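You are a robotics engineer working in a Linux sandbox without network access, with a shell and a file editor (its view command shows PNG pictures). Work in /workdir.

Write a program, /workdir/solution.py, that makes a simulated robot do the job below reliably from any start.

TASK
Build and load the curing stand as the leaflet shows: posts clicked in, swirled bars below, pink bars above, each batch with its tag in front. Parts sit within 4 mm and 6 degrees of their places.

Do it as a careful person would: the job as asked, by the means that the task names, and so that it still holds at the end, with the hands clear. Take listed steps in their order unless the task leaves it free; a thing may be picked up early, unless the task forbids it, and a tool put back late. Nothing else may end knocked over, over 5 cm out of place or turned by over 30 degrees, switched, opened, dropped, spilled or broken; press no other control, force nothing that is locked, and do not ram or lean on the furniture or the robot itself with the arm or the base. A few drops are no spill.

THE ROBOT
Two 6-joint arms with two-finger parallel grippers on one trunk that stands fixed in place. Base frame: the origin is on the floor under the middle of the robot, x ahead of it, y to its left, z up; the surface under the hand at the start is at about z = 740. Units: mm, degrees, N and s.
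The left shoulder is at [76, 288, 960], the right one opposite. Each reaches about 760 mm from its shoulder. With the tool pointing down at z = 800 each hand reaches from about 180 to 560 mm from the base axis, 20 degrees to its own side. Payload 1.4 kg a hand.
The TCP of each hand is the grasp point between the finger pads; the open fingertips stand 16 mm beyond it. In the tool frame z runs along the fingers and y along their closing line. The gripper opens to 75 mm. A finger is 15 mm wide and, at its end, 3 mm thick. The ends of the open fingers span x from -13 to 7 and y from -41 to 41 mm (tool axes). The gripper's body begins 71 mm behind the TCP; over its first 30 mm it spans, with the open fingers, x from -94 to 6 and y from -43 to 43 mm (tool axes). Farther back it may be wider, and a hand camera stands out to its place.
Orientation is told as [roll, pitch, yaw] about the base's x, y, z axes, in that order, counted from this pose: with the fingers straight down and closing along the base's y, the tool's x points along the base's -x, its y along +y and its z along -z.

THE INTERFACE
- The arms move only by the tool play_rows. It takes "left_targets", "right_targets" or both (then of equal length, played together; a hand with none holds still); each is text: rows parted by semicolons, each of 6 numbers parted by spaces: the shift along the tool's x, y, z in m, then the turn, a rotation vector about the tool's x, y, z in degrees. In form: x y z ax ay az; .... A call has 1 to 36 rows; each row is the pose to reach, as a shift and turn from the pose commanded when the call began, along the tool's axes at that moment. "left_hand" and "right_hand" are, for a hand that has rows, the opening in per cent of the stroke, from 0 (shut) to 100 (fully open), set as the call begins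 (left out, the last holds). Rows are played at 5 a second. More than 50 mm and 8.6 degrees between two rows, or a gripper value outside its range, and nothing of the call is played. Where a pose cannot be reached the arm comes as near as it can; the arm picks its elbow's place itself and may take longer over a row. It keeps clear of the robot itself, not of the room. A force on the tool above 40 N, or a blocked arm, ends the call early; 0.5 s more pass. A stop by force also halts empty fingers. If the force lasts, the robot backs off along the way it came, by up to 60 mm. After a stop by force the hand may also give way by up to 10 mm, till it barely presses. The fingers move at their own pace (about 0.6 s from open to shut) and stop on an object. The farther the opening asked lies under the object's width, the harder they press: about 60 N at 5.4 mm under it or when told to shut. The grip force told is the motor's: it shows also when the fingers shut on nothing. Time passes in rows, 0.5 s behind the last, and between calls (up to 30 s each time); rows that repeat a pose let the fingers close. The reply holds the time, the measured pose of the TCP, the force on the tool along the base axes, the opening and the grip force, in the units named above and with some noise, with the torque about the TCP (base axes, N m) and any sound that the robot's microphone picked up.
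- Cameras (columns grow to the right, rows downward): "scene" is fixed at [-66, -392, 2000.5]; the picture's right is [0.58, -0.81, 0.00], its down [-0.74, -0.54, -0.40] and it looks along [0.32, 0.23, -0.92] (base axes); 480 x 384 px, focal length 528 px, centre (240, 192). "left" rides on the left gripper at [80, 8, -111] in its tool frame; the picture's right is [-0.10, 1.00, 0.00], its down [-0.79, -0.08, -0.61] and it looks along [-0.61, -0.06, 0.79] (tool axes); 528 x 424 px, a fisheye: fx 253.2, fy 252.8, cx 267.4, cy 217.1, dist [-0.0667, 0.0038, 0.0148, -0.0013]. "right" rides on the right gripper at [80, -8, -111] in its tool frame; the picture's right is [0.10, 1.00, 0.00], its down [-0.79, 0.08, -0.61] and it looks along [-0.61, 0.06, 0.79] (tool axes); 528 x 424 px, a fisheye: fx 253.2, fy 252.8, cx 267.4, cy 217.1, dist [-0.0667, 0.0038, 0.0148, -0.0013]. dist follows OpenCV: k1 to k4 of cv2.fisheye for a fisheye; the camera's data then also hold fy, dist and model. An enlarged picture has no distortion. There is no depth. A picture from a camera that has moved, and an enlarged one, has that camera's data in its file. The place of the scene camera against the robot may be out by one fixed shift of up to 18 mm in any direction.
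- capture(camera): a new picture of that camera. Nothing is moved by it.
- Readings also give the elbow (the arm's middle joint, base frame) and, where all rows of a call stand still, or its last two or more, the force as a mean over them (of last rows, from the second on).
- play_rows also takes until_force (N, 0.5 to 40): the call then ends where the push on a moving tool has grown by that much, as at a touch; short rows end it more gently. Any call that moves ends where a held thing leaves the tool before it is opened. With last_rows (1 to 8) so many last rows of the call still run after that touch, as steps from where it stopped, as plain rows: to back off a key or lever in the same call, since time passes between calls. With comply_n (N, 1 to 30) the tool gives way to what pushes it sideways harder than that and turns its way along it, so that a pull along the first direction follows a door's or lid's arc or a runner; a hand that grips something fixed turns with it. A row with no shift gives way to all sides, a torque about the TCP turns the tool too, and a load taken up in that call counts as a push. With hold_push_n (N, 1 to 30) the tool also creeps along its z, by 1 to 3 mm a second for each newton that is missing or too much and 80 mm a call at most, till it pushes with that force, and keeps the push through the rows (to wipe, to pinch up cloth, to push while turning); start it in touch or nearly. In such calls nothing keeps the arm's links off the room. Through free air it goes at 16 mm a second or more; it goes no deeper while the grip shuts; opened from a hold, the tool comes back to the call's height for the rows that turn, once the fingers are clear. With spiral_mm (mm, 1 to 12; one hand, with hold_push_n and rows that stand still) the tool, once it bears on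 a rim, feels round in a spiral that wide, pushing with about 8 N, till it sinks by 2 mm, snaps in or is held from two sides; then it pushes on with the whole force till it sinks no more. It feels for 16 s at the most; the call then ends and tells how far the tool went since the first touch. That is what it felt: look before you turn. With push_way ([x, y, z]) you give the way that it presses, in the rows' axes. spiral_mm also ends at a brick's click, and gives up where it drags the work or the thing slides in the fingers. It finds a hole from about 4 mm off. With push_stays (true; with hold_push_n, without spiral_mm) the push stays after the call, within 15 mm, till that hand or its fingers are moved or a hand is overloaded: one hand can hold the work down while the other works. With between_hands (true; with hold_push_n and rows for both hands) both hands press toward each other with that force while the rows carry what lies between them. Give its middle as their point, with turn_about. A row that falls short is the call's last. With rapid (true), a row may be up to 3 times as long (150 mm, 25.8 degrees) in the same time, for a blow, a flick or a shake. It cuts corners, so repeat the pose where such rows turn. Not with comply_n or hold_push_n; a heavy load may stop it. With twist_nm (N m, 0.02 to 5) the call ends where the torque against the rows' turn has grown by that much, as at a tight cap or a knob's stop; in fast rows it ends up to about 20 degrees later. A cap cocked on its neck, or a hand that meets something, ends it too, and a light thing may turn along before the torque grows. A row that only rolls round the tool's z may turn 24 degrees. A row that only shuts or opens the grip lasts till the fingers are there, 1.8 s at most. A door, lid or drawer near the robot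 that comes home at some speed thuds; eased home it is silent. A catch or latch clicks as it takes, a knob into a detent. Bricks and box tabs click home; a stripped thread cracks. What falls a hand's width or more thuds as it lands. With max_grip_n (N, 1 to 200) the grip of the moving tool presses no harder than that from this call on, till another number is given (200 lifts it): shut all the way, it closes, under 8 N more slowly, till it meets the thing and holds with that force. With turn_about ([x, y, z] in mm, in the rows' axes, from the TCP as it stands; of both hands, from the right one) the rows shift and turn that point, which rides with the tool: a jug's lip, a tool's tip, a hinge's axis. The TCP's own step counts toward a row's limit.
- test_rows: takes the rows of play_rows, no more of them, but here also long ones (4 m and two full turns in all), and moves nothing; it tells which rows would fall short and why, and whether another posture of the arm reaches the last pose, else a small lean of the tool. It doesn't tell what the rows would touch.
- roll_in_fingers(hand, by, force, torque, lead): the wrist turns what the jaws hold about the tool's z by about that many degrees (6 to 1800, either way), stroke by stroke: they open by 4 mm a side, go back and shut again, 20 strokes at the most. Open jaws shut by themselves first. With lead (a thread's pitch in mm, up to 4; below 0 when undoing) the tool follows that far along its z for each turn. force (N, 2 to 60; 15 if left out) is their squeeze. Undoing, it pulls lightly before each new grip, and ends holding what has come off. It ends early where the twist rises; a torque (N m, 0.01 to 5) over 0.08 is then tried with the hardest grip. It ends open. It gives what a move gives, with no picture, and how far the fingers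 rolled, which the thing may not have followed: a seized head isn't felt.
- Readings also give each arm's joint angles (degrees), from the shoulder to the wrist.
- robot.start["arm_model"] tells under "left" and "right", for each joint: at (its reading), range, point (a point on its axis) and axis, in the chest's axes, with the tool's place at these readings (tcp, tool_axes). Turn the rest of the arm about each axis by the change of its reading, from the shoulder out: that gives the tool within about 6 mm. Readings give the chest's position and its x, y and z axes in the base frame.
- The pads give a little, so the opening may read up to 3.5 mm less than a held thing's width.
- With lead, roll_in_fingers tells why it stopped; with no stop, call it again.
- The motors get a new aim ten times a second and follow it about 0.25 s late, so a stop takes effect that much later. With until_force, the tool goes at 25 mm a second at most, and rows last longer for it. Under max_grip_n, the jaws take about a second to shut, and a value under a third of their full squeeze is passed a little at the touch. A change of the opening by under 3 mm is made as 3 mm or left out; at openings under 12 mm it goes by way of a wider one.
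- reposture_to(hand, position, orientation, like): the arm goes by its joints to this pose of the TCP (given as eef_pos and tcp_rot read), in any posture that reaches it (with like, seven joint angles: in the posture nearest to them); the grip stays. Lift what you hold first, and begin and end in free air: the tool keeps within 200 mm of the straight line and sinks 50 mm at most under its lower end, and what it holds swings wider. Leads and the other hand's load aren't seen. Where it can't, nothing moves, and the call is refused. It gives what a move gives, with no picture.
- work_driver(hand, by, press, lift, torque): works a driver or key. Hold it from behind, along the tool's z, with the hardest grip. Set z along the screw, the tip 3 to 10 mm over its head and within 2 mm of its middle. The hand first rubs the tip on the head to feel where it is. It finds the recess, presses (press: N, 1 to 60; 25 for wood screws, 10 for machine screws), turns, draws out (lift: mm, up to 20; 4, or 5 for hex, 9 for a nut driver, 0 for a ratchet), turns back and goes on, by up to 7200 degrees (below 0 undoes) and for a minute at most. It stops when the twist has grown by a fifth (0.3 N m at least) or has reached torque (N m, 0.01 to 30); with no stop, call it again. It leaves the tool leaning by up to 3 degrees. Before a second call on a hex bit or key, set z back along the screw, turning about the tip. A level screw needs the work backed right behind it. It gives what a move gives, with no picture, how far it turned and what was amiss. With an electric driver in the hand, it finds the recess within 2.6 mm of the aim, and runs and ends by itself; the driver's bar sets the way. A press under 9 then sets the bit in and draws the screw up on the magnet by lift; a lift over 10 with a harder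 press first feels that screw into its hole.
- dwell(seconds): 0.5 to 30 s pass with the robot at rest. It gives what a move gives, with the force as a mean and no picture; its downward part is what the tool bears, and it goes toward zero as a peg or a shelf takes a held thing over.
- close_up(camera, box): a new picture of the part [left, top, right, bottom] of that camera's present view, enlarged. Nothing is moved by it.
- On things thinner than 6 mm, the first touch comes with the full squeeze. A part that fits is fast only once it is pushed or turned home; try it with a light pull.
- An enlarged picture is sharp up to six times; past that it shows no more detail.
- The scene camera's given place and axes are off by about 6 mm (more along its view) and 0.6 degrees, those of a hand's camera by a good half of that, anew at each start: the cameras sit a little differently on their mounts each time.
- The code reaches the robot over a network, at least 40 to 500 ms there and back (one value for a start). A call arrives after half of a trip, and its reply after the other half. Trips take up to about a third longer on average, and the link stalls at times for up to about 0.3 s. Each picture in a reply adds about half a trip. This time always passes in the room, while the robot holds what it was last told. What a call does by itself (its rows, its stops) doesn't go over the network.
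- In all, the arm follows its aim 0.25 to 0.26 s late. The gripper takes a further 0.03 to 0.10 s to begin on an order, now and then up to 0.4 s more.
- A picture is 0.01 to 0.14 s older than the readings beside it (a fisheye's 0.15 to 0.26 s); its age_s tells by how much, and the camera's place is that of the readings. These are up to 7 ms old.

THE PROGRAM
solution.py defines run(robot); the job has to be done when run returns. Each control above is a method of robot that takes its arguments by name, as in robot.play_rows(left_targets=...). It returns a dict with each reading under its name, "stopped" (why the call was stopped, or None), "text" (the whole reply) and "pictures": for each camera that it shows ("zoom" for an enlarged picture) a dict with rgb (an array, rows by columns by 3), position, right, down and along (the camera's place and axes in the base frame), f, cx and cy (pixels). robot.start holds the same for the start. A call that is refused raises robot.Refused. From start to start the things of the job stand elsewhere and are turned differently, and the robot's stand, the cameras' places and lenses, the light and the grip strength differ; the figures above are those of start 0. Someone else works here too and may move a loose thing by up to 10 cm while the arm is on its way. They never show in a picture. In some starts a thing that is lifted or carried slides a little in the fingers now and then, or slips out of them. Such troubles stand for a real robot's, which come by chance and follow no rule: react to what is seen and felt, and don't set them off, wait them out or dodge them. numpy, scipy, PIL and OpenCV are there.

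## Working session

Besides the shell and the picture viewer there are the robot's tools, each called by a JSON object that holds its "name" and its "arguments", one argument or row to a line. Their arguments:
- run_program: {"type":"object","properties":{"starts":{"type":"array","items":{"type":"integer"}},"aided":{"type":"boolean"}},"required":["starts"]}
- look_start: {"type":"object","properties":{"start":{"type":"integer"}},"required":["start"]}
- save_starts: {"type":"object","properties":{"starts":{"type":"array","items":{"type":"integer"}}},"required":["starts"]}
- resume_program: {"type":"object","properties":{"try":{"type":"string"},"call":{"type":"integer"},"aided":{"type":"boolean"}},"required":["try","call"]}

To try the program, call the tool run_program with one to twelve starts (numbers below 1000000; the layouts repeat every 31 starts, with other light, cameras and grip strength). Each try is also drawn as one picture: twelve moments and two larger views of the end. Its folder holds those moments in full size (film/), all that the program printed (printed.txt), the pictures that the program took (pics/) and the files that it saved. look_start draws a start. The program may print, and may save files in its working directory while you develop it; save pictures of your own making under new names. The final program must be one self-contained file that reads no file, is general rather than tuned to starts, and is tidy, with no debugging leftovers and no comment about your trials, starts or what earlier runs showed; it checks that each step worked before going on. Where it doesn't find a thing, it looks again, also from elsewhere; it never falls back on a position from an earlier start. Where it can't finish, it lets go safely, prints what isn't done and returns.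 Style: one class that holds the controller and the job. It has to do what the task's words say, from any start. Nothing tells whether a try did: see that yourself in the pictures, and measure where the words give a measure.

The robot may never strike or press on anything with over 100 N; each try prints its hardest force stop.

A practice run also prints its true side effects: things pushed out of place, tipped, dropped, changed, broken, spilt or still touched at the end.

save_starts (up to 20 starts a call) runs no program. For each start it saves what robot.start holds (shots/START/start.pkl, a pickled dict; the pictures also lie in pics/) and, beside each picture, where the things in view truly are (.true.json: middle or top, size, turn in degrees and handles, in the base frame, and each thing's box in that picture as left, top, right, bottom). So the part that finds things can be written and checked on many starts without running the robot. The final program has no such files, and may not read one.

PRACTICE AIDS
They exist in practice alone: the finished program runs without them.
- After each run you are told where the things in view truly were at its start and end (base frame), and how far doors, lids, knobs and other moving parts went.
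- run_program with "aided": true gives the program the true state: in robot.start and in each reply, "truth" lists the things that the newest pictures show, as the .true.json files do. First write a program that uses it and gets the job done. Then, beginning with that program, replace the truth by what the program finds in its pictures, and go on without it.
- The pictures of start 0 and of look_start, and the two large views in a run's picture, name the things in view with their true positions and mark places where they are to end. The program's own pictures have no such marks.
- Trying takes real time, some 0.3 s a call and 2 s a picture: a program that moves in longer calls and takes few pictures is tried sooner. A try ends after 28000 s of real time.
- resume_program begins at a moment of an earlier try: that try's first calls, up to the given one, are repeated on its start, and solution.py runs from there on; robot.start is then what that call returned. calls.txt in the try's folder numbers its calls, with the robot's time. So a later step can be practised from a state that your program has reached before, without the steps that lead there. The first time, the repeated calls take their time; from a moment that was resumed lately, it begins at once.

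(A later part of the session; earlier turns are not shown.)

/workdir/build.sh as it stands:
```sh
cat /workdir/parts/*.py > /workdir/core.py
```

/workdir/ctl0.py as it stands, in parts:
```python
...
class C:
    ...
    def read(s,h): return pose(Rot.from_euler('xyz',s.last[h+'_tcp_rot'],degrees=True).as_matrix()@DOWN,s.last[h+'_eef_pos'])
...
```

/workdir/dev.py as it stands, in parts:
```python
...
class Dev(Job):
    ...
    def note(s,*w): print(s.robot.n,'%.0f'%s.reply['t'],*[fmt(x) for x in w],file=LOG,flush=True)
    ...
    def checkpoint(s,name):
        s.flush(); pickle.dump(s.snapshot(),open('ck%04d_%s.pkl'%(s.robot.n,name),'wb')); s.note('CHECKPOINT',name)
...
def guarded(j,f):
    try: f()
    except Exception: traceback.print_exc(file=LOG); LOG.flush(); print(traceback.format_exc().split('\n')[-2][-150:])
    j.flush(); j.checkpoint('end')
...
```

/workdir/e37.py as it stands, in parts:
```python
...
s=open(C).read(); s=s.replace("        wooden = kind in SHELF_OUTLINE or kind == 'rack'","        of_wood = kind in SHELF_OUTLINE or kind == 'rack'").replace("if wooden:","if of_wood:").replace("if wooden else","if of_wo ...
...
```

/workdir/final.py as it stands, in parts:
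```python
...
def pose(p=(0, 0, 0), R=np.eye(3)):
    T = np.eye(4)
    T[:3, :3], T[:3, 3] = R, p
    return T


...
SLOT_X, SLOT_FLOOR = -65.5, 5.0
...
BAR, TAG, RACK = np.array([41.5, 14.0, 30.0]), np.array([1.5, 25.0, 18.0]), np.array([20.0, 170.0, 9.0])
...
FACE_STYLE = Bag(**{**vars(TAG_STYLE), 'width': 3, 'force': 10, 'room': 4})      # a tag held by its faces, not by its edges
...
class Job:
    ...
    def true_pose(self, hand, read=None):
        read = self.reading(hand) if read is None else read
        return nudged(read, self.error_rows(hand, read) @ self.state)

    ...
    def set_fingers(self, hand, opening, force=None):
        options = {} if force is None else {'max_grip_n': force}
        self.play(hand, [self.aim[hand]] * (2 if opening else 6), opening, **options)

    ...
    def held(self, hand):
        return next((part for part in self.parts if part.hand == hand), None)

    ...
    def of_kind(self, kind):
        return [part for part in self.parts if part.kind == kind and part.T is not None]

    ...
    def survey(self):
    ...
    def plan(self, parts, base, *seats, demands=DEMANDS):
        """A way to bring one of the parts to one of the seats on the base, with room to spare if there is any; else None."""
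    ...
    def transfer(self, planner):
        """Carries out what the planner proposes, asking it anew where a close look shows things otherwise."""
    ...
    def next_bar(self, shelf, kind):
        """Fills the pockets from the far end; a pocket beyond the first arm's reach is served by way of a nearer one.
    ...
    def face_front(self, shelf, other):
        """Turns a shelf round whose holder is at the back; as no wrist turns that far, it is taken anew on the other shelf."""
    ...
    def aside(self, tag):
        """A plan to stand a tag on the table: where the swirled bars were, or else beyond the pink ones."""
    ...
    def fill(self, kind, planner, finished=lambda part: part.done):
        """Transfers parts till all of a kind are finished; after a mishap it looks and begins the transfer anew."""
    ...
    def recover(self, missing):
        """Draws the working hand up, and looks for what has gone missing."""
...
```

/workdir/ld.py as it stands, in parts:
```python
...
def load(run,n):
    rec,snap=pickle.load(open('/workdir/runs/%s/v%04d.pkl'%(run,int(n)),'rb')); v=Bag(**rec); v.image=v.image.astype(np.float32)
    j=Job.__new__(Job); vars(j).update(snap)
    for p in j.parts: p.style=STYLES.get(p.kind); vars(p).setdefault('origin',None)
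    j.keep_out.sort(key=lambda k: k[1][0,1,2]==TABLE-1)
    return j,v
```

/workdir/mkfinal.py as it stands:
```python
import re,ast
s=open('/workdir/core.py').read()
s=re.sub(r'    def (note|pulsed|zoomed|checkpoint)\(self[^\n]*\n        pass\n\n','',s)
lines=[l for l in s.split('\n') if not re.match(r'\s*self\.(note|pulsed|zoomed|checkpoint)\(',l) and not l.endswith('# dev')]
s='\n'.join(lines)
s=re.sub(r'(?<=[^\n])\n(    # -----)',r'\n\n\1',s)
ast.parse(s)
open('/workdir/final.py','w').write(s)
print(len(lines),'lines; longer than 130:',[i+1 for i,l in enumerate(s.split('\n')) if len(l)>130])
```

```bash
cd /workdir && cat > bench.py <<'E'
"""practice only: lets tags fall"""
import sys; sys.path.insert(0,'/workdir')
from dev import *
class Bench(Dev):
    drop=None
    def play(s,hand,aims,opening=None,**k):
        part=s.held(hand); aims=list(aims)
        if s.drop is not None and part and 'tag' in part.kind and len(aims)>18 and s.drop[0]==part.kind:
            d=s.drop[1]; s.drop=None; n=int(d) if d>=1 else int(d*len(aims))
            super().play(hand,aims[:n]); s.note('DROP',part.kind,n,len(aims),(s.true_pose(hand)@part.grip)[:3,3])
            super().play(hand,aims[n:n+3],part.style.width+10); s.set_fingers(hand,0)
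        return super().play(hand,aims,opening,**k)
    def when(s):
        if not hasattr(s,'rng'): s.rng=np.random.default_rng(int(abs(s.robot.start['left_eef_pos'][0]*1000+s.robot.start['pictures']['left']['rgb'].sum()))%2**31)
        return 5 if s.rng.random()<0.6 else s.rng.uniform(0.25,0.9)
E
cat > solution.py <<'E'
import sys; sys.path.insert(0,'/workdir')
from bench import *
def run(robot):
    j=Bench(robot)
    def go():
        j.survey(); b=j.bottom; slot=pose((SLOT_X,0,SLOT_FLOOR+TAG[2])); st,rt=j.of_kind('swirl tag'),j.of_kind('rose tag')
        j.face_front(b,j.green); j.fill('swirled bar',lambda: j.next_bar(b,'swirled bar'))
        rt[0].style=FACE_STYLE
        for tag,planner in ((st[0],lambda: j.plan(st,b,slot)),(rt[0],lambda: j.aside(rt[0]))):
            j.drop=(tag.kind,j.when())
            try: j.transfer(planner)
            except Trouble as t:
                j.note('TROUBLE',t); j.checkpoint('dropped')
                try: j.recover(t.missing)
                except Trouble as t: j.note('TROUBLE',t)
                j.note('TRUTH',[(x['name'],x) for x in (j.robot.truth or []) if 'tag' in str(x)] if 0 else '')
    guarded(j,go)
E
ls shots/0 shots/0/pics | head; python3 -c "
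import json,glob
print([x for x in json.load(open(glob.glob('shots/0/pics/*scene*.true.json')[0])) if 'tag' in str(x)])" 2>&1 | cut -c1-600
```

```text
shots/0:
pics
start.pkl

shots/0/pics:
000_left.json
000_left.png
000_left.true.json
000_right.json
000_right.png
[]
```

{"name": "run_program", "arguments": {
  "starts": [0,1,2,3,4,5,7,11,13,16,24,26]
}}

```text
start 0: the program ran to its end; ended at 580 s after 271 calls; force stops 0; side effects: none; picture: runs/069_start0/film.png
truly, at the start (base frame, mm): bottom slatted shelf middle [408.0, -118.0, 748.0], turned -92.0 degrees; green-ended shelf middle [243.0, -127.0, 748.0], turned -93.0 degrees; swirled soap bar middle [209.0, 144.0, 770.0], turned -111.0 degrees; swirled soap bar middle [273.0, 133.0, 770.0], turned -90.0 degrees; swirled soap bar middle [337.0, 144.0, 770.0], turned -81.0 degrees; swirled soap bar middle [403.0, 133.0, 770.0], turned -92.0 degrees; swirled soap bar middle [458.0, 150.0, 770.0], turned -94.0 degrees; swirled soap bar middle [528.0, 144.0, 770.0], turned -86.0 degrees; batch tag middle [538.0, 32.0, 764.0], turned -94.0 degrees; rose clay soap bar middle [210.0, -376.0, 770.0], turned -106.0 degrees; rose clay soap bar middle [267.0, -377.0, 770.0], turned -90.0 degrees; rose clay soap bar middle [330.0, -396.0, 770.0], turned -94.0 degrees; rose clay soap bar middle [389.0, -393.0, 770.0], turned -95.0 degrees; rose clay soap bar middle [450.0, -371.0, 770.0], turned -70.0 degrees; rose clay soap bar middle [523.0, -404.0, 770.0], turned -102.0 degrees; batch tag middle [520.0, -238.0, 764.0], turned -94.0 degrees
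truly, at the end (base frame, mm): bottom slatted shelf middle [408.0, -118.0, 748.0], turned -92.0 degrees; green-ended shelf middle [243.0, -127.0, 748.0], turned -93.0 degrees; swirled soap bar middle [416.0, -95.0, 778.0], turned -2.0 degrees; swirled soap bar middle [413.0, -238.0, 778.0], turned 178.0 degrees; swirled soap bar middle [412.0, -191.0, 778.0], turned 178.0 degrees; swirled soap bar middle [414.0, -143.0, 778.0], turned 178.0 degrees; swirled soap bar middle [418.0, -48.0, 778.0], turned -2.0 degrees; swirled soap bar middle [420.0, 2.0, 778.0], turned -2.0 degrees; batch tag middle [546.0, 11.0, 759.0], turned -121.0 degrees; rose clay soap bar middle [210.0, -376.0, 770.0], turned -106.0 degrees; rose clay soap bar middle [267.0, -377.0, 770.0], turned -90.0 degrees; rose clay soap bar middle [330.0, -396.0, 770.0], turned -94.0 degrees; rose clay soap bar middle [389.0, -393.0, 770.0], turned -95.0 degrees; rose clay soap bar middle [450.0, -371.0, 770.0], turned -70.0 degrees; rose clay soap bar middle [523.0, -404.0, 770.0], turned -102.0 degrees; batch tag middle [539.0, -228.0, 776.0], turned -93.0 degrees

start 1: the program ran to its end; ended at 578 s after 265 calls; force stops 0; side effects: none; picture: runs/069_start1/film.png
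truly, at the start (base frame, mm): bottom slatted shelf middle [462.0, 35.0, 748.0], turned -91.0 degrees; green-ended shelf middle [297.0, 43.0, 748.0], turned -89.0 degrees; swirled soap bar middle [253.0, 281.0, 770.0], turned -87.0 degrees; swirled soap bar middle [304.0, 302.0, 770.0], turned -84.0 degrees; swirled soap bar middle [357.0, 305.0, 770.0], turned -94.0 degrees; swirled soap bar middle [441.0, 302.0, 770.0], turned -87.0 degrees; swirled soap bar middle [513.0, 286.0, 770.0], turned -93.0 degrees; swirled soap bar middle [575.0, 265.0, 770.0], turned -69.0 degrees; batch tag middle [580.0, 168.0, 764.0], turned -89.0 degrees; rose clay soap bar middle [254.0, -215.0, 770.0], turned -79.0 degrees; rose clay soap bar middle [320.0, -257.0, 770.0], turned -110.0 degrees; rose clay soap bar middle [379.0, -214.0, 770.0], turned -92.0 degrees; rose clay soap bar middle [435.0, -237.0, 770.0], turned -80.0 degrees; rose clay soap bar middle [511.0, -218.0, 770.0], turned -85.0 degrees; rose clay soap bar middle [585.0, -241.0, 770.0], turned -98.0 degrees; batch tag middle [585.0, -102.0, 764.0], turned -89.0 degrees
truly, at the end (base frame, mm): bottom slatted shelf middle [462.0, 35.0, 748.0], turned -91.0 degrees; green-ended shelf middle [297.0, 43.0, 748.0], turned -89.0 degrees; swirled soap bar middle [468.0, -84.0, 778.0], turned -1.0 degrees; swirled soap bar middle [470.0, -37.0, 778.0], turned -1.0 degrees; swirled soap bar middle [470.0, 10.0, 778.0], turned -1.0 degrees; swirled soap bar middle [470.0, 58.0, 778.0], turned -1.0 degrees; swirled soap bar middle [473.0, 105.0, 778.0], turned -1.0 degrees; swirled soap bar middle [473.0, 153.0, 778.0], turned -1.0 degrees; batch tag middle [521.0, 190.0, 758.0], turned -53.0 degrees; rose clay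 soap bar middle [254.0, -215.0, 770.0], turned -79.0 degrees; rose clay soap bar middle [320.0, -257.0, 770.0], turned -110.0 degrees; rose clay soap bar middle [379.0, -214.0, 770.0], turned -92.0 degrees; rose clay soap bar middle [435.0, -237.0, 770.0], turned -80.0 degrees; rose clay soap bar middle [511.0, -218.0, 770.0], turned -85.0 degrees; rose clay soap bar middle [585.0, -241.0, 770.0], turned -98.0 degrees; batch tag middle [383.0, -330.0, 758.0], turned -180.0 degrees

start 2: the program ran to its end; ended at 576 s after 271 calls; force stops 0; side effects: none; picture: runs/069_start2/film.png
truly, at the start (base frame, mm): bottom slatted shelf middle [415.0, -20.0, 748.0], turned -90.0 degrees; green-ended shelf middle [267.0, -7.0, 748.0], turned -90.0 degrees; swirled soap bar middle [199.0, 224.0, 770.0], turned -78.0 degrees; swirled soap bar middle [279.0, 245.0, 770.0], turned -85.0 degrees; swirled soap bar middle [339.0, 235.0, 770.0], turned -92.0 degrees; swirled soap bar middle [395.0, 262.0, 770.0], turned -81.0 degrees; swirled soap bar middle [450.0, 240.0, 770.0], turned -95.0 degrees; swirled soap bar middle [562.0, 241.0, 770.0], turned -77.0 degrees; batch tag middle [525.0, 100.0, 764.0], turned -87.0 degrees; rose clay soap bar middle [200.0, -275.0, 770.0], turned -95.0 degrees; rose clay soap bar middle [278.0, -255.0, 770.0], turned -85.0 degrees; rose clay soap bar middle [338.0, -300.0, 770.0], turned -92.0 degrees; rose clay soap bar middle [397.0, -304.0, 770.0], turned -86.0 degrees; rose clay soap bar middle [450.0, -297.0, 770.0], turned -87.0 degrees; rose clay soap bar middle [519.0, -273.0, 770.0], turned -93.0 degrees; batch tag middle [537.0, -170.0, 764.0], turned -87.0 degrees
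truly, at the end (base frame, mm): bottom slatted shelf middle [414.0, -20.0, 748.0], turned -90.0 degrees; green-ended shelf middle [267.0, -7.0, 748.0], turned -90.0 degrees; swirled soap bar middle [422.0, 100.0, 778.0], turned 0.0 degrees; swirled soap bar middle [424.0, -139.0, 778.0], turned -180.0 degrees; swirled soap bar middle [422.0, -90.0, 778.0], turned 1.0 degrees; swirled soap bar middle [423.0, -45.0, 778.0], turned 0.0 degrees; swirled soap bar middle [423.0, 3.0, 778.0], turned 0.0 degrees; swirled soap bar middle [423.0, 51.0, 778.0], turned 0.0 degrees; batch tag middle [544.0, 196.0, 741.0], turned 92.0 degrees; rose clay soap bar middle [200.0, -275.0, 770.0], turned -95.0 degrees; rose clay soap bar middle [278.0, -255.0, 770.0], turned -85.0 degrees; rose clay soap bar middle [338.0, -300.0, 770.0], turned -92.0 degrees; rose clay soap bar middle [397.0, -304.0, 770.0], turned -86.0 degrees; rose clay soap bar middle [450.0, -297.0, 770.0], turned -87.0 degrees; rose clay soap bar middle [519.0, -273.0, 770.0], turned -93.0 degrees; batch tag middle [498.0, -177.0, 741.0], turned -90.0 degrees

start 3: the program ran to its end; ended at 519 s after 255 calls; force stops 0; side effects: none; picture: runs/069_start3/film.png
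truly, at the start (base frame, mm): bottom slatted shelf middle [472.0, -29.0, 748.0], turned -88.0 degrees; green-ended shelf middle [302.0, -31.0, 748.0], turned -93.0 degrees; swirled soap bar middle [266.0, 224.0, 770.0], turned -100.0 degrees; swirled soap bar middle [328.0, 269.0, 770.0], turned -96.0 degrees; swirled soap bar middle [382.0, 224.0, 770.0], turned -97.0 degrees; swirled soap bar middle [439.0, 209.0, 770.0], turned -95.0 degrees; swirled soap bar middle [510.0, 244.0, 770.0], turned -95.0 degrees; swirled soap bar middle [581.0, 239.0, 770.0], turned -73.0 degrees; batch tag middle [601.0, 110.0, 764.0], turned -90.0 degrees; rose clay soap bar middle [263.0, -299.0, 770.0], turned -95.0 degrees; rose clay soap bar middle [329.0, -301.0, 770.0], turned -87.0 degrees; rose clay soap bar middle [384.0, -318.0, 770.0], turned -91.0 degrees; rose clay soap bar middle [430.0, -266.0, 770.0], turned -89.0 degrees; rose clay soap bar middle [481.0, -302.0, 770.0], turned -94.0 degrees; rose clay soap bar middle [553.0, -279.0, 770.0], turned -106.0 degrees; batch tag middle [603.0, -160.0, 764.0], turned -90.0 degrees
truly, at the end (base frame, mm): bottom slatted shelf middle [472.0, -29.0, 748.0], turned -88.0 degrees; green-ended shelf middle [302.0, -31.0, 748.0], turned -93.0 degrees; swirled soap bar middle [484.0, -147.0, 778.0], turned -178.0 degrees; swirled soap bar middle [483.0, -100.0, 778.0], turned -178.0 degrees; swirled soap bar middle [483.0, -51.0, 778.0], turned 3.0 degrees; swirled soap bar middle [479.0, -4.0, 778.0], turned -178.0 degrees; swirled soap bar middle [476.0, 44.0, 778.0], turned -178.0 degrees; swirled soap bar middle [475.0, 93.0, 778.0], turned 2.0 degrees; batch tag middle [616.0, 81.0, 759.0], turned -47.0 degrees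; rose clay soap bar middle [263.0, -299.0, 770.0], turned -95.0 degrees; rose clay soap bar middle [329.0, -301.0, 770.0], turned -87.0 degrees; rose clay soap bar middle [384.0, -318.0, 770.0], turned -91.0 degrees; rose clay soap bar middle [430.0, -266.0, 770.0], turned -89.0 degrees; rose clay soap bar middle [481.0, -302.0, 770.0], turned -94.0 degrees; rose clay soap bar middle [553.0, -279.0, 770.0], turned -106.0 degrees; batch tag middle [561.0, -164.0, 741.0], turned -88.0 degrees

start 4: the program ran to its end; ended at 484 s after 253 calls; force stops 0; side effects: none; picture: runs/069_start4/film.png
truly, at the start (base frame, mm): bottom slatted shelf middle [417.0, 76.0, 748.0], turned -94.0 degrees; green-ended shelf middle [245.0, 84.0, 748.0], turned -89.0 degrees; swirled soap bar middle [201.0, 346.0, 770.0], turned -86.0 degrees; swirled soap bar middle [253.0, 367.0, 770.0], turned -88.0 degrees; swirled soap bar middle [340.0, 316.0, 770.0], turned -94.0 degrees; swirled soap bar middle [392.0, 358.0, 770.0], turned -83.0 degrees; swirled soap bar middle [459.0, 361.0, 770.0], turned -98.0 degrees; swirled soap bar middle [519.0, 352.0, 770.0], turned -85.0 degrees; batch tag middle [544.0, 212.0, 764.0], turned -93.0 degrees; rose clay soap bar middle [213.0, -150.0, 770.0], turned -86.0 degrees; rose clay soap bar middle [273.0, -226.0, 770.0], turned -84.0 degrees; rose clay soap bar middle [325.0, -175.0, 770.0], turned -90.0 degrees; rose clay soap bar middle [389.0, -185.0, 770.0], turned -70.0 degrees; rose clay soap bar middle [455.0, -212.0, 770.0], turned -101.0 degrees; rose clay soap bar middle [545.0, -199.0, 770.0], turned -103.0 degrees; batch tag middle [532.0, -57.0, 764.0], turned -93.0 degrees
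truly, at the end (base frame, mm): bottom slatted shelf middle [417.0, 74.0, 748.0], turned -94.0 degrees; green-ended shelf middle [245.0, 84.0, 748.0], turned -89.0 degrees; swirled soap bar middle [433.0, 193.0, 778.0], turned 175.0 degrees; swirled soap bar middle [416.0, -46.0, 778.0], turned -4.0 degrees; swirled soap bar middle [420.0, 2.0, 778.0], turned -5.0 degrees; swirled soap bar middle [424.0, 50.0, 778.0], turned -4.0 degrees; swirled soap bar middle [427.0, 96.0, 778.0], turned 175.0 degrees; swirled soap bar middle [429.0, 146.0, 778.0], turned -4.0 degrees; batch tag middle [504.0, 150.0, 750.0], turned -94.0 degrees; rose clay soap bar middle [213.0, -150.0, 770.0], turned -86.0 degrees; rose clay soap bar middle [273.0, -226.0, 770.0], turned -84.0 degrees; rose clay soap bar middle [325.0, -175.0, 770.0], turned -90.0 degrees; rose clay soap bar middle [389.0, -185.0, 770.0], turned -70.0 degrees; rose clay soap bar middle [455.0, -212.0, 770.0], turned -101.0 degrees; rose clay soap bar middle [545.0, -199.0, 770.0], turned -103.0 degrees; batch tag middle [536.0, -60.0, 776.0], turned -93.0 degrees

start 5: the program ran to its end; ended at 644 s after 263 calls; force stops 0; side effects: none; picture: runs/069_start5/film.png
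truly, at the start (base frame, mm): bottom slatted shelf middle [415.0, -75.0, 748.0], turned -88.0 degrees; green-ended shelf middle [241.0, -55.0, 748.0], turned -90.0 degrees; swirled soap bar middle [206.0, 214.0, 770.0], turned -107.0 degrees; swirled soap bar middle [270.0, 175.0, 770.0], turned -88.0 degrees; swirled soap bar middle [327.0, 211.0, 770.0], turned -77.0 degrees; swirled soap bar middle [390.0, 211.0, 770.0], turned -93.0 degrees; swirled soap bar middle [458.0, 203.0, 770.0], turned -84.0 degrees; swirled soap bar middle [540.0, 148.0, 770.0], turned -85.0 degrees; batch tag middle [531.0, 52.0, 764.0], turned -89.0 degrees; rose clay soap bar middle [206.0, -312.0, 770.0], turned -98.0 degrees; rose clay soap bar middle [257.0, -355.0, 770.0], turned -91.0 degrees; rose clay soap bar middle [323.0, -336.0, 770.0], turned -80.0 degrees; rose clay soap bar middle [404.0, -325.0, 770.0], turned -94.0 degrees; rose clay soap bar middle [461.0, -348.0, 770.0], turned -85.0 degrees; rose clay soap bar middle [594.0, -321.0, 770.0], turned -102.0 degrees; batch tag middle [534.0, -218.0, 764.0], turned -89.0 degrees
truly, at the end (base frame, mm): bottom slatted shelf middle [415.0, -75.0, 748.0], turned -88.0 degrees; green-ended shelf middle [241.0, -55.0, 748.0], turned -90.0 degrees; swirled soap bar middle [425.0, -98.0, 778.0], turned 3.0 degrees; swirled soap bar middle [429.0, -193.0, 778.0], turned -178.0 degrees; swirled soap bar middle [425.0, -147.0, 778.0], turned -178.0 degrees; swirled soap bar middle [422.0, -50.0, 778.0], turned 2.0 degrees; swirled soap bar middle [419.0, -1.0, 778.0], turned 2.0 degrees; swirled soap bar middle [419.0, 46.0, 778.0], turned 2.0 degrees; batch tag middle [440.0, -44.0, 809.0], turned -86.0 degrees;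 rose clay soap bar middle [206.0, -312.0, 770.0], turned -98.0 degrees; rose clay soap bar middle [257.0, -355.0, 770.0], turned -91.0 degrees; rose clay soap bar middle [404.0, -325.0, 770.0], turned -94.0 degrees; rose clay soap bar middle [461.0, -348.0, 770.0], turned -85.0 degrees; rose clay soap bar middle [594.0, -321.0, 770.0], turned -102.0 degrees; batch tag middle [374.0, 126.0, 741.0], turned -88.0 degrees; corner post middle [531.0, -8.0, 805.0], turned 91.0 degrees

start 7: the program ran to its end; ended at 481 s after 241 calls; force stops 0; side effects: none; picture: runs/069_start7/film.png
truly, at the start (base frame, mm): bottom slatted shelf middle [413.0, -81.0, 748.0], turned -94.0 degrees; green-ended shelf middle [240.0, -80.0, 748.0], turned -88.0 degrees; swirled soap bar middle [211.0, 163.0, 770.0], turned -90.0 degrees; swirled soap bar middle [262.0, 151.0, 770.0], turned -94.0 degrees; swirled soap bar middle [343.0, 186.0, 770.0], turned -91.0 degrees; swirled soap bar middle [391.0, 204.0, 770.0], turned -94.0 degrees; swirled soap bar middle [446.0, 172.0, 770.0], turned -79.0 degrees; swirled soap bar middle [526.0, 193.0, 770.0], turned -77.0 degrees; batch tag middle [547.0, 79.0, 764.0], turned -94.0 degrees; rose clay soap bar middle [209.0, -362.0, 770.0], turned -104.0 degrees; rose clay soap bar middle [267.0, -352.0, 770.0], turned -95.0 degrees; rose clay soap bar middle [314.0, -323.0, 770.0], turned -90.0 degrees; rose clay soap bar middle [370.0, -334.0, 770.0], turned -88.0 degrees; rose clay soap bar middle [447.0, -346.0, 770.0], turned -92.0 degrees; rose clay soap bar middle [519.0, -315.0, 770.0], turned -112.0 degrees; batch tag middle [529.0, -190.0, 764.0], turned -94.0 degrees
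truly, at the end (base frame, mm): bottom slatted shelf middle [412.0, -81.0, 748.0], turned -94.0 degrees; green-ended shelf middle [240.0, -80.0, 748.0], turned -88.0 degrees; swirled soap bar middle [422.0, -59.0, 778.0], turned -4.0 degrees; swirled soap bar middle [413.0, -201.0, 778.0], turned 177.0 degrees; swirled soap bar middle [419.0, -105.0, 778.0], turned -3.0 degrees; swirled soap bar middle [423.0, -11.0, 778.0], turned -4.0 degrees; swirled soap bar middle [417.0, -152.0, 778.0], turned 176.0 degrees; swirled soap bar middle [427.0, 38.0, 778.0], turned -4.0 degrees; batch tag middle [504.0, 17.0, 741.0], turned -94.0 degrees; rose clay soap bar middle [209.0, -362.0, 770.0], turned -104.0 degrees; rose clay soap bar middle [267.0, -352.0, 770.0], turned -95.0 degrees; rose clay soap bar middle [314.0, -323.0, 770.0], turned -90.0 degrees; rose clay soap bar middle [370.0, -334.0, 770.0], turned -88.0 degrees; rose clay soap bar middle [447.0, -346.0, 770.0], turned -92.0 degrees; rose clay soap bar middle [519.0, -315.0, 770.0], turned -112.0 degrees; batch tag middle [505.0, 36.0, 744.0], turned -96.0 degrees

start 11: the program ran to its end; ended at 602 s after 295 calls; force stops 0; side effects: none; picture: runs/069_start11/film.png
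truly, at the start (base frame, mm): bottom slatted shelf middle [414.0, 30.0, 748.0], turned -90.0 degrees; green-ended shelf middle [242.0, 31.0, 748.0], turned -88.0 degrees; swirled soap bar middle [189.0, 266.0, 770.0], turned -85.0 degrees; swirled soap bar middle [243.0, 294.0, 770.0], turned -96.0 degrees; swirled soap bar middle [303.0, 302.0, 770.0], turned -97.0 degrees; swirled soap bar middle [382.0, 265.0, 770.0], turned -85.0 degrees; swirled soap bar middle [455.0, 264.0, 770.0], turned -83.0 degrees; swirled soap bar middle [542.0, 291.0, 770.0], turned -87.0 degrees; batch tag middle [544.0, 158.0, 764.0], turned -95.0 degrees; rose clay soap bar middle [196.0, -242.0, 770.0], turned -87.0 degrees; rose clay soap bar middle [260.0, -211.0, 770.0], turned -81.0 degrees; rose clay soap bar middle [332.0, -244.0, 770.0], turned -104.0 degrees; rose clay soap bar middle [399.0, -247.0, 770.0], turned -88.0 degrees; rose clay soap bar middle [458.0, -231.0, 770.0], turned -95.0 degrees; rose clay soap bar middle [535.0, -220.0, 770.0], turned -107.0 degrees; batch tag middle [522.0, -111.0, 764.0], turned -95.0 degrees
truly, at the end (base frame, mm): bottom slatted shelf middle [414.0, 29.0, 748.0], turned -90.0 degrees; green-ended shelf middle [242.0, 31.0, 748.0], turned -88.0 degrees; swirled soap bar middle [424.0, 149.0, 778.0], turned 179.0 degrees; swirled soap bar middle [422.0, -92.0, 778.0], turned 0.0 degrees; swirled soap bar middle [421.0, -41.0, 778.0], turned 180.0 degrees; swirled soap bar middle [421.0, 6.0, 778.0], turned -1.0 degrees; swirled soap bar middle [425.0, 52.0, 778.0], turned 0.0 degrees; swirled soap bar middle [421.0, 100.0, 778.0], turned 0.0 degrees; batch tag middle [545.0, 152.0, 770.0], turned -93.0 degrees; rose clay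 soap bar middle [196.0, -242.0, 770.0], turned -87.0 degrees; rose clay soap bar middle [260.0, -211.0, 770.0], turned -81.0 degrees; rose clay soap bar middle [332.0, -244.0, 770.0], turned -104.0 degrees; rose clay soap bar middle [399.0, -247.0, 770.0], turned -88.0 degrees; rose clay soap bar middle [458.0, -231.0, 770.0], turned -95.0 degrees; rose clay soap bar middle [535.0, -220.0, 770.0], turned -107.0 degrees; batch tag middle [521.0, -110.0, 764.0], turned -94.0 degrees

start 13: the program ran to its end; ended at 608 s after 294 calls; force stops 0; side effects: none; picture: runs/069_start13/film.png
truly, at the start (base frame, mm): bottom slatted shelf middle [425.0, 80.0, 748.0], turned -88.0 degrees; green-ended shelf middle [257.0, 89.0, 748.0], turned -87.0 degrees; swirled soap bar middle [204.0, 344.0, 770.0], turned -87.0 degrees; swirled soap bar middle [269.0, 360.0, 770.0], turned -94.0 degrees; swirled soap bar middle [317.0, 329.0, 770.0], turned -88.0 degrees; swirled soap bar middle [391.0, 328.0, 770.0], turned -79.0 degrees; swirled soap bar middle [462.0, 345.0, 770.0], turned -95.0 degrees; swirled soap bar middle [534.0, 353.0, 770.0], turned -71.0 degrees; batch tag middle [539.0, 208.0, 764.0], turned -90.0 degrees; rose clay soap bar middle [198.0, -191.0, 770.0], turned -103.0 degrees; rose clay soap bar middle [260.0, -202.0, 770.0], turned -83.0 degrees; rose clay soap bar middle [324.0, -192.0, 770.0], turned -107.0 degrees; rose clay soap bar middle [388.0, -199.0, 770.0], turned -96.0 degrees; rose clay soap bar middle [444.0, -180.0, 770.0], turned -78.0 degrees; rose clay soap bar middle [528.0, -159.0, 770.0], turned -88.0 degrees; batch tag middle [539.0, -62.0, 764.0], turned -90.0 degrees
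truly, at the end (base frame, mm): bottom slatted shelf middle [425.0, 80.0, 748.0], turned -88.0 degrees; green-ended shelf middle [257.0, 89.0, 748.0], turned -87.0 degrees; swirled soap bar middle [434.0, 7.0, 778.0], turned -178.0 degrees; swirled soap bar middle [436.0, -40.0, 778.0], turned -178.0 degrees; swirled soap bar middle [433.0, 56.0, 778.0], turned 2.0 degrees; swirled soap bar middle [431.0, 105.0, 778.0], turned 2.0 degrees; swirled soap bar middle [429.0, 152.0, 778.0], turned -178.0 degrees; swirled soap bar middle [428.0, 200.0, 778.0], turned 2.0 degrees; batch tag middle [380.0, 78.0, 773.0], turned -88.0 degrees; rose clay soap bar middle [198.0, -191.0, 770.0], turned -103.0 degrees; rose clay soap bar middle [260.0, -202.0, 770.0], turned -83.0 degrees; rose clay soap bar middle [324.0, -192.0, 770.0], turned -107.0 degrees; rose clay soap bar middle [388.0, -199.0, 770.0], turned -96.0 degrees; rose clay soap bar middle [444.0, -180.0, 770.0], turned -78.0 degrees; rose clay soap bar middle [528.0, -159.0, 770.0], turned -88.0 degrees; batch tag middle [510.0, -71.0, 753.0], turned -90.0 degrees

start 16: the program ran to its end; ended at 510 s after 221 calls; force stops 0; side effects: none; picture: runs/069_start16/film.png
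truly, at the start (base frame, mm): bottom slatted shelf middle [414.0, 80.0, 748.0], turned -90.0 degrees; green-ended shelf middle [246.0, 69.0, 748.0], turned -91.0 degrees; swirled soap bar middle [206.0, 312.0, 770.0], turned -80.0 degrees; swirled soap bar middle [280.0, 351.0, 770.0], turned -96.0 degrees; swirled soap bar middle [335.0, 351.0, 770.0], turned -93.0 degrees; swirled soap bar middle [384.0, 310.0, 770.0], turned -91.0 degrees; swirled soap bar middle [443.0, 351.0, 770.0], turned -105.0 degrees; swirled soap bar middle [505.0, 355.0, 770.0], turned -102.0 degrees; batch tag middle [526.0, 224.0, 764.0], turned -91.0 degrees; rose clay soap bar middle [203.0, -174.0, 770.0], turned -67.0 degrees; rose clay soap bar middle [270.0, -168.0, 770.0], turned -92.0 degrees; rose clay soap bar middle [332.0, -181.0, 770.0], turned -80.0 degrees; rose clay soap bar middle [390.0, -170.0, 770.0], turned -88.0 degrees; rose clay soap bar middle [449.0, -157.0, 770.0], turned -70.0 degrees; rose clay soap bar middle [522.0, -190.0, 770.0], turned -105.0 degrees; batch tag middle [520.0, -46.0, 764.0], turned -91.0 degrees
truly, at the end (base frame, mm): bottom slatted shelf middle [414.0, 80.0, 748.0], turned -90.0 degrees; green-ended shelf middle [246.0, 69.0, 748.0], turned -91.0 degrees; swirled soap bar middle [422.0, -39.0, 778.0], turned -180.0 degrees; swirled soap bar middle [424.0, 10.0, 778.0], turned -180.0 degrees; swirled soap bar middle [423.0, 56.0, 778.0], turned 0.0 degrees; swirled soap bar middle [421.0, 104.0, 778.0], turned 0.0 degrees; swirled soap bar middle [422.0, 152.0, 778.0], turned 180.0 degrees; swirled soap bar middle [422.0, 200.0, 778.0], turned 180.0 degrees; batch tag middle [511.0, 152.0, 776.0], turned -88.0 degrees; rose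 clay soap bar middle [203.0, -174.0, 770.0], turned -67.0 degrees; rose clay soap bar middle [270.0, -168.0, 770.0], turned -92.0 degrees; rose clay soap bar middle [332.0, -181.0, 770.0], turned -80.0 degrees; rose clay soap bar middle [390.0, -170.0, 770.0], turned -88.0 degrees; rose clay soap bar middle [449.0, -157.0, 770.0], turned -70.0 degrees; rose clay soap bar middle [522.0, -190.0, 770.0], turned -105.0 degrees; batch tag middle [436.0, -221.0, 758.0], turned -150.0 degrees

start 24: the program ran to its end; ended at 595 s after 275 calls; force stops 0; side effects: none; picture: runs/069_start24/film.png
truly, at the start (base frame, mm): bottom slatted shelf middle [405.0, -28.0, 748.0], turned -89.0 degrees; green-ended shelf middle [242.0, -25.0, 748.0], turned -91.0 degrees; swirled soap bar middle [213.0, 265.0, 770.0], turned -88.0 degrees; swirled soap bar middle [273.0, 227.0, 770.0], turned -77.0 degrees; swirled soap bar middle [330.0, 226.0, 770.0], turned -87.0 degrees; swirled soap bar middle [388.0, 237.0, 770.0], turned -108.0 degrees; swirled soap bar middle [450.0, 237.0, 770.0], turned -84.0 degrees; swirled soap bar middle [551.0, 243.0, 770.0], turned -71.0 degrees; batch tag middle [516.0, 121.0, 764.0], turned -90.0 degrees; rose clay soap bar middle [218.0, -265.0, 770.0], turned -99.0 degrees; rose clay soap bar middle [274.0, -279.0, 770.0], turned -91.0 degrees; rose clay soap bar middle [339.0, -311.0, 770.0], turned -92.0 degrees; rose clay soap bar middle [386.0, -261.0, 770.0], turned -87.0 degrees; rose clay soap bar middle [456.0, -317.0, 770.0], turned -87.0 degrees; rose clay soap bar middle [507.0, -312.0, 770.0], turned -95.0 degrees; batch tag middle [515.0, -149.0, 764.0], turned -90.0 degrees
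truly, at the end (base frame, mm): bottom slatted shelf middle [405.0, -28.0, 748.0], turned -89.0 degrees; green-ended shelf middle [242.0, -25.0, 748.0], turned -91.0 degrees; swirled soap bar middle [413.0, -100.0, 778.0], turned -180.0 degrees; swirled soap bar middle [414.0, -149.0, 778.0], turned -179.0 degrees; swirled soap bar middle [414.0, -52.0, 778.0], turned 1.0 degrees; swirled soap bar middle [412.0, -5.0, 778.0], turned -179.0 degrees; swirled soap bar middle [410.0, 45.0, 778.0], turned 1.0 degrees; swirled soap bar middle [410.0, 92.0, 778.0], turned 1.0 degrees; batch tag middle [487.0, 130.0, 759.0], turned -77.0 degrees; rose clay soap bar middle [218.0, -265.0, 770.0], turned -99.0 degrees; rose clay soap bar middle [274.0, -279.0, 770.0], turned -91.0 degrees; rose clay soap bar middle [339.0, -311.0, 770.0], turned -92.0 degrees; rose clay soap bar middle [386.0, -261.0, 770.0], turned -87.0 degrees; rose clay soap bar middle [456.0, -317.0, 770.0], turned -87.0 degrees; rose clay soap bar middle [507.0, -312.0, 770.0], turned -95.0 degrees; batch tag middle [481.0, -148.0, 759.0], turned -90.0 degrees

start 26: the program ran to its end; ended at 514 s after 246 calls; force stops 0; side effects: none; picture: runs/069_start26/film.png
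truly, at the start (base frame, mm): bottom slatted shelf middle [420.0, -74.0, 748.0], turned -90.0 degrees; green-ended shelf middle [268.0, -65.0, 748.0], turned -90.0 degrees; swirled soap bar middle [207.0, 181.0, 770.0], turned -94.0 degrees; swirled soap bar middle [268.0, 172.0, 770.0], turned -94.0 degrees; swirled soap bar middle [328.0, 173.0, 770.0], turned -74.0 degrees; swirled soap bar middle [385.0, 163.0, 770.0], turned -92.0 degrees; swirled soap bar middle [453.0, 193.0, 770.0], turned -104.0 degrees; swirled soap bar middle [589.0, 179.0, 770.0], turned -75.0 degrees; batch tag middle [525.0, 71.0, 764.0], turned -89.0 degrees; rose clay soap bar middle [210.0, -327.0, 770.0], turned -65.0 degrees; rose clay soap bar middle [278.0, -315.0, 770.0], turned -92.0 degrees; rose clay soap bar middle [335.0, -307.0, 770.0], turned -91.0 degrees; rose clay soap bar middle [391.0, -306.0, 770.0], turned -103.0 degrees; rose clay soap bar middle [452.0, -314.0, 770.0], turned -99.0 degrees; rose clay soap bar middle [523.0, -304.0, 770.0], turned -63.0 degrees; batch tag middle [532.0, -199.0, 764.0], turned -89.0 degrees
truly, at the end (base frame, mm): bottom slatted shelf middle [419.0, -74.0, 748.0], turned -91.0 degrees; green-ended shelf middle [268.0, -65.0, 748.0], turned -90.0 degrees; swirled soap bar middle [426.0, -96.0, 778.0], turned -1.0 degrees; swirled soap bar middle [426.0, -194.0, 778.0], turned 179.0 degrees; swirled soap bar middle [425.0, -147.0, 778.0], turned 179.0 degrees; swirled soap bar middle [428.0, -50.0, 778.0], turned -1.0 degrees; swirled soap bar middle [429.0, -3.0, 778.0], turned 179.0 degrees; swirled soap bar middle [430.0, 46.0, 778.0], turned -1.0 degrees; batch tag middle [527.0, 73.0, 771.0], turned 2.0 degrees;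 rose clay soap bar middle [210.0, -327.0, 770.0], turned -65.0 degrees; rose clay soap bar middle [278.0, -315.0, 770.0], turned -92.0 degrees; rose clay soap bar middle [335.0, -307.0, 770.0], turned -91.0 degrees; rose clay soap bar middle [391.0, -306.0, 770.0], turned -103.0 degrees; rose clay soap bar middle [452.0, -314.0, 770.0], turned -99.0 degrees; rose clay soap bar middle [523.0, -304.0, 770.0], turned -63.0 degrees; batch tag middle [526.0, -201.0, 759.0], turned -89.0 degrees
```

```bash
cd /workdir && cp final_067.py solution.py && wc -l solution.py && python3 -c "import ast;ast.parse(open('solution.py').read());print('ok')" && sh build.sh && python3 mkfinal.py && cmp final.py final_067.py && echo same; ls
```

```text
1991 solution.py
ok
1991 lines; longer than 130: []
same
__pycache__
an1.py
an2.py
an3.py
arr.py
bench.py
build.sh
calls.py
chk.py
core.py
core_run031.py
core_run033.py
core_run039.py
core_run042.py
crop.py
ctl0.py
desc.py
dev.py
dry.py
dry.sh
dry2.py
dry3.py
dry4.py
dry5.py
dry6.py
dryck.py
ds.py
e14.py
e15.py
e16.py
e17.py
e18.py
e19.py
e20.py
e21.py
e22.py
e23.py
e24.py
e25.py
e26.py
e27.py
e28.py
e29.py
e30.py
e31.py
e32.py
e33.py
e34.py
e35.py
e36.py
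e37.py
e37b.py
e38.py
e39.py
e40.py
e41.py
e42.py
ed.py
exp1.py
exp2.py
exp3.py
exp4.py
fb.py
final.py
final_057.py
final_065.py
final_067.py
fo.py
fo2.py
front.py
ft.py
gc.py
gs.py
kin.py
ld.py
leans.py
lg.sh
lib0.py
ln.py
log.txt
log6.pkl
mkfinal.py
mkres.sh
mkx.py
mont.py
off.py
parts
parts_bak1
parts_bak10
parts_bak11
parts_bak12
parts_bak13
parts_bak14
parts_bak15
parts_bak16
parts_bak17
parts_bak2
parts_bak3
parts_bak4
parts_bak5
parts_bak6
parts_bak7
parts_bak8
parts_bak9
pics
pk.py
posts_only.py
probe.py
pulses.pkl
rows.py
runs
seen.py
shots
sl.py
sm.sh
solution.py
st.py
start0
stress.py
sups.py
sv.pkl
t1.py
t10.py
t11.py
t12.py
t13.py
t136.py
t139.py
t14.py
t2.py
t20.py
t201.py
t201b.py
t201c.py
t201d.py
t21.py
t22.py
t23.py
t25.py
t3.py
t4.py
t48.py
t48b.py
t5.py
t6.py
t7.py
t79.py
t79b.py
t8.py
t9.py
taim.py
taim2.py
tas.py
tc2.py
tc3.py
tc4.py
tcal.py
tend.py
tflat.py
tfol.py
tfoot.py
tfree.py
tfz.py
tg.py
tg2.py
tg3.py
tga.py
tgrip.py
thold.py
tj3.py
tj4.py
tj5.py
tl.py
tosc.py
tp2.py
tp3.py
tpo.py
tpost.py
tsight.py
tsp.py
tsp2.py
tsp3.py
tsup.py
tsv.py
tsv2.py
ttag.py
ttr.py
tturn.py
tturn2.py
tturn3.py
tyaw.py
v
v1.py
v10.py
v11.py
v2.py
v3.py
v4.py
v5.py
v6.py
v7.py
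v8.py
v9.py
vis0.py
w1.py
w2.py
w3.py
whole.py
z1.py
zc.py
```

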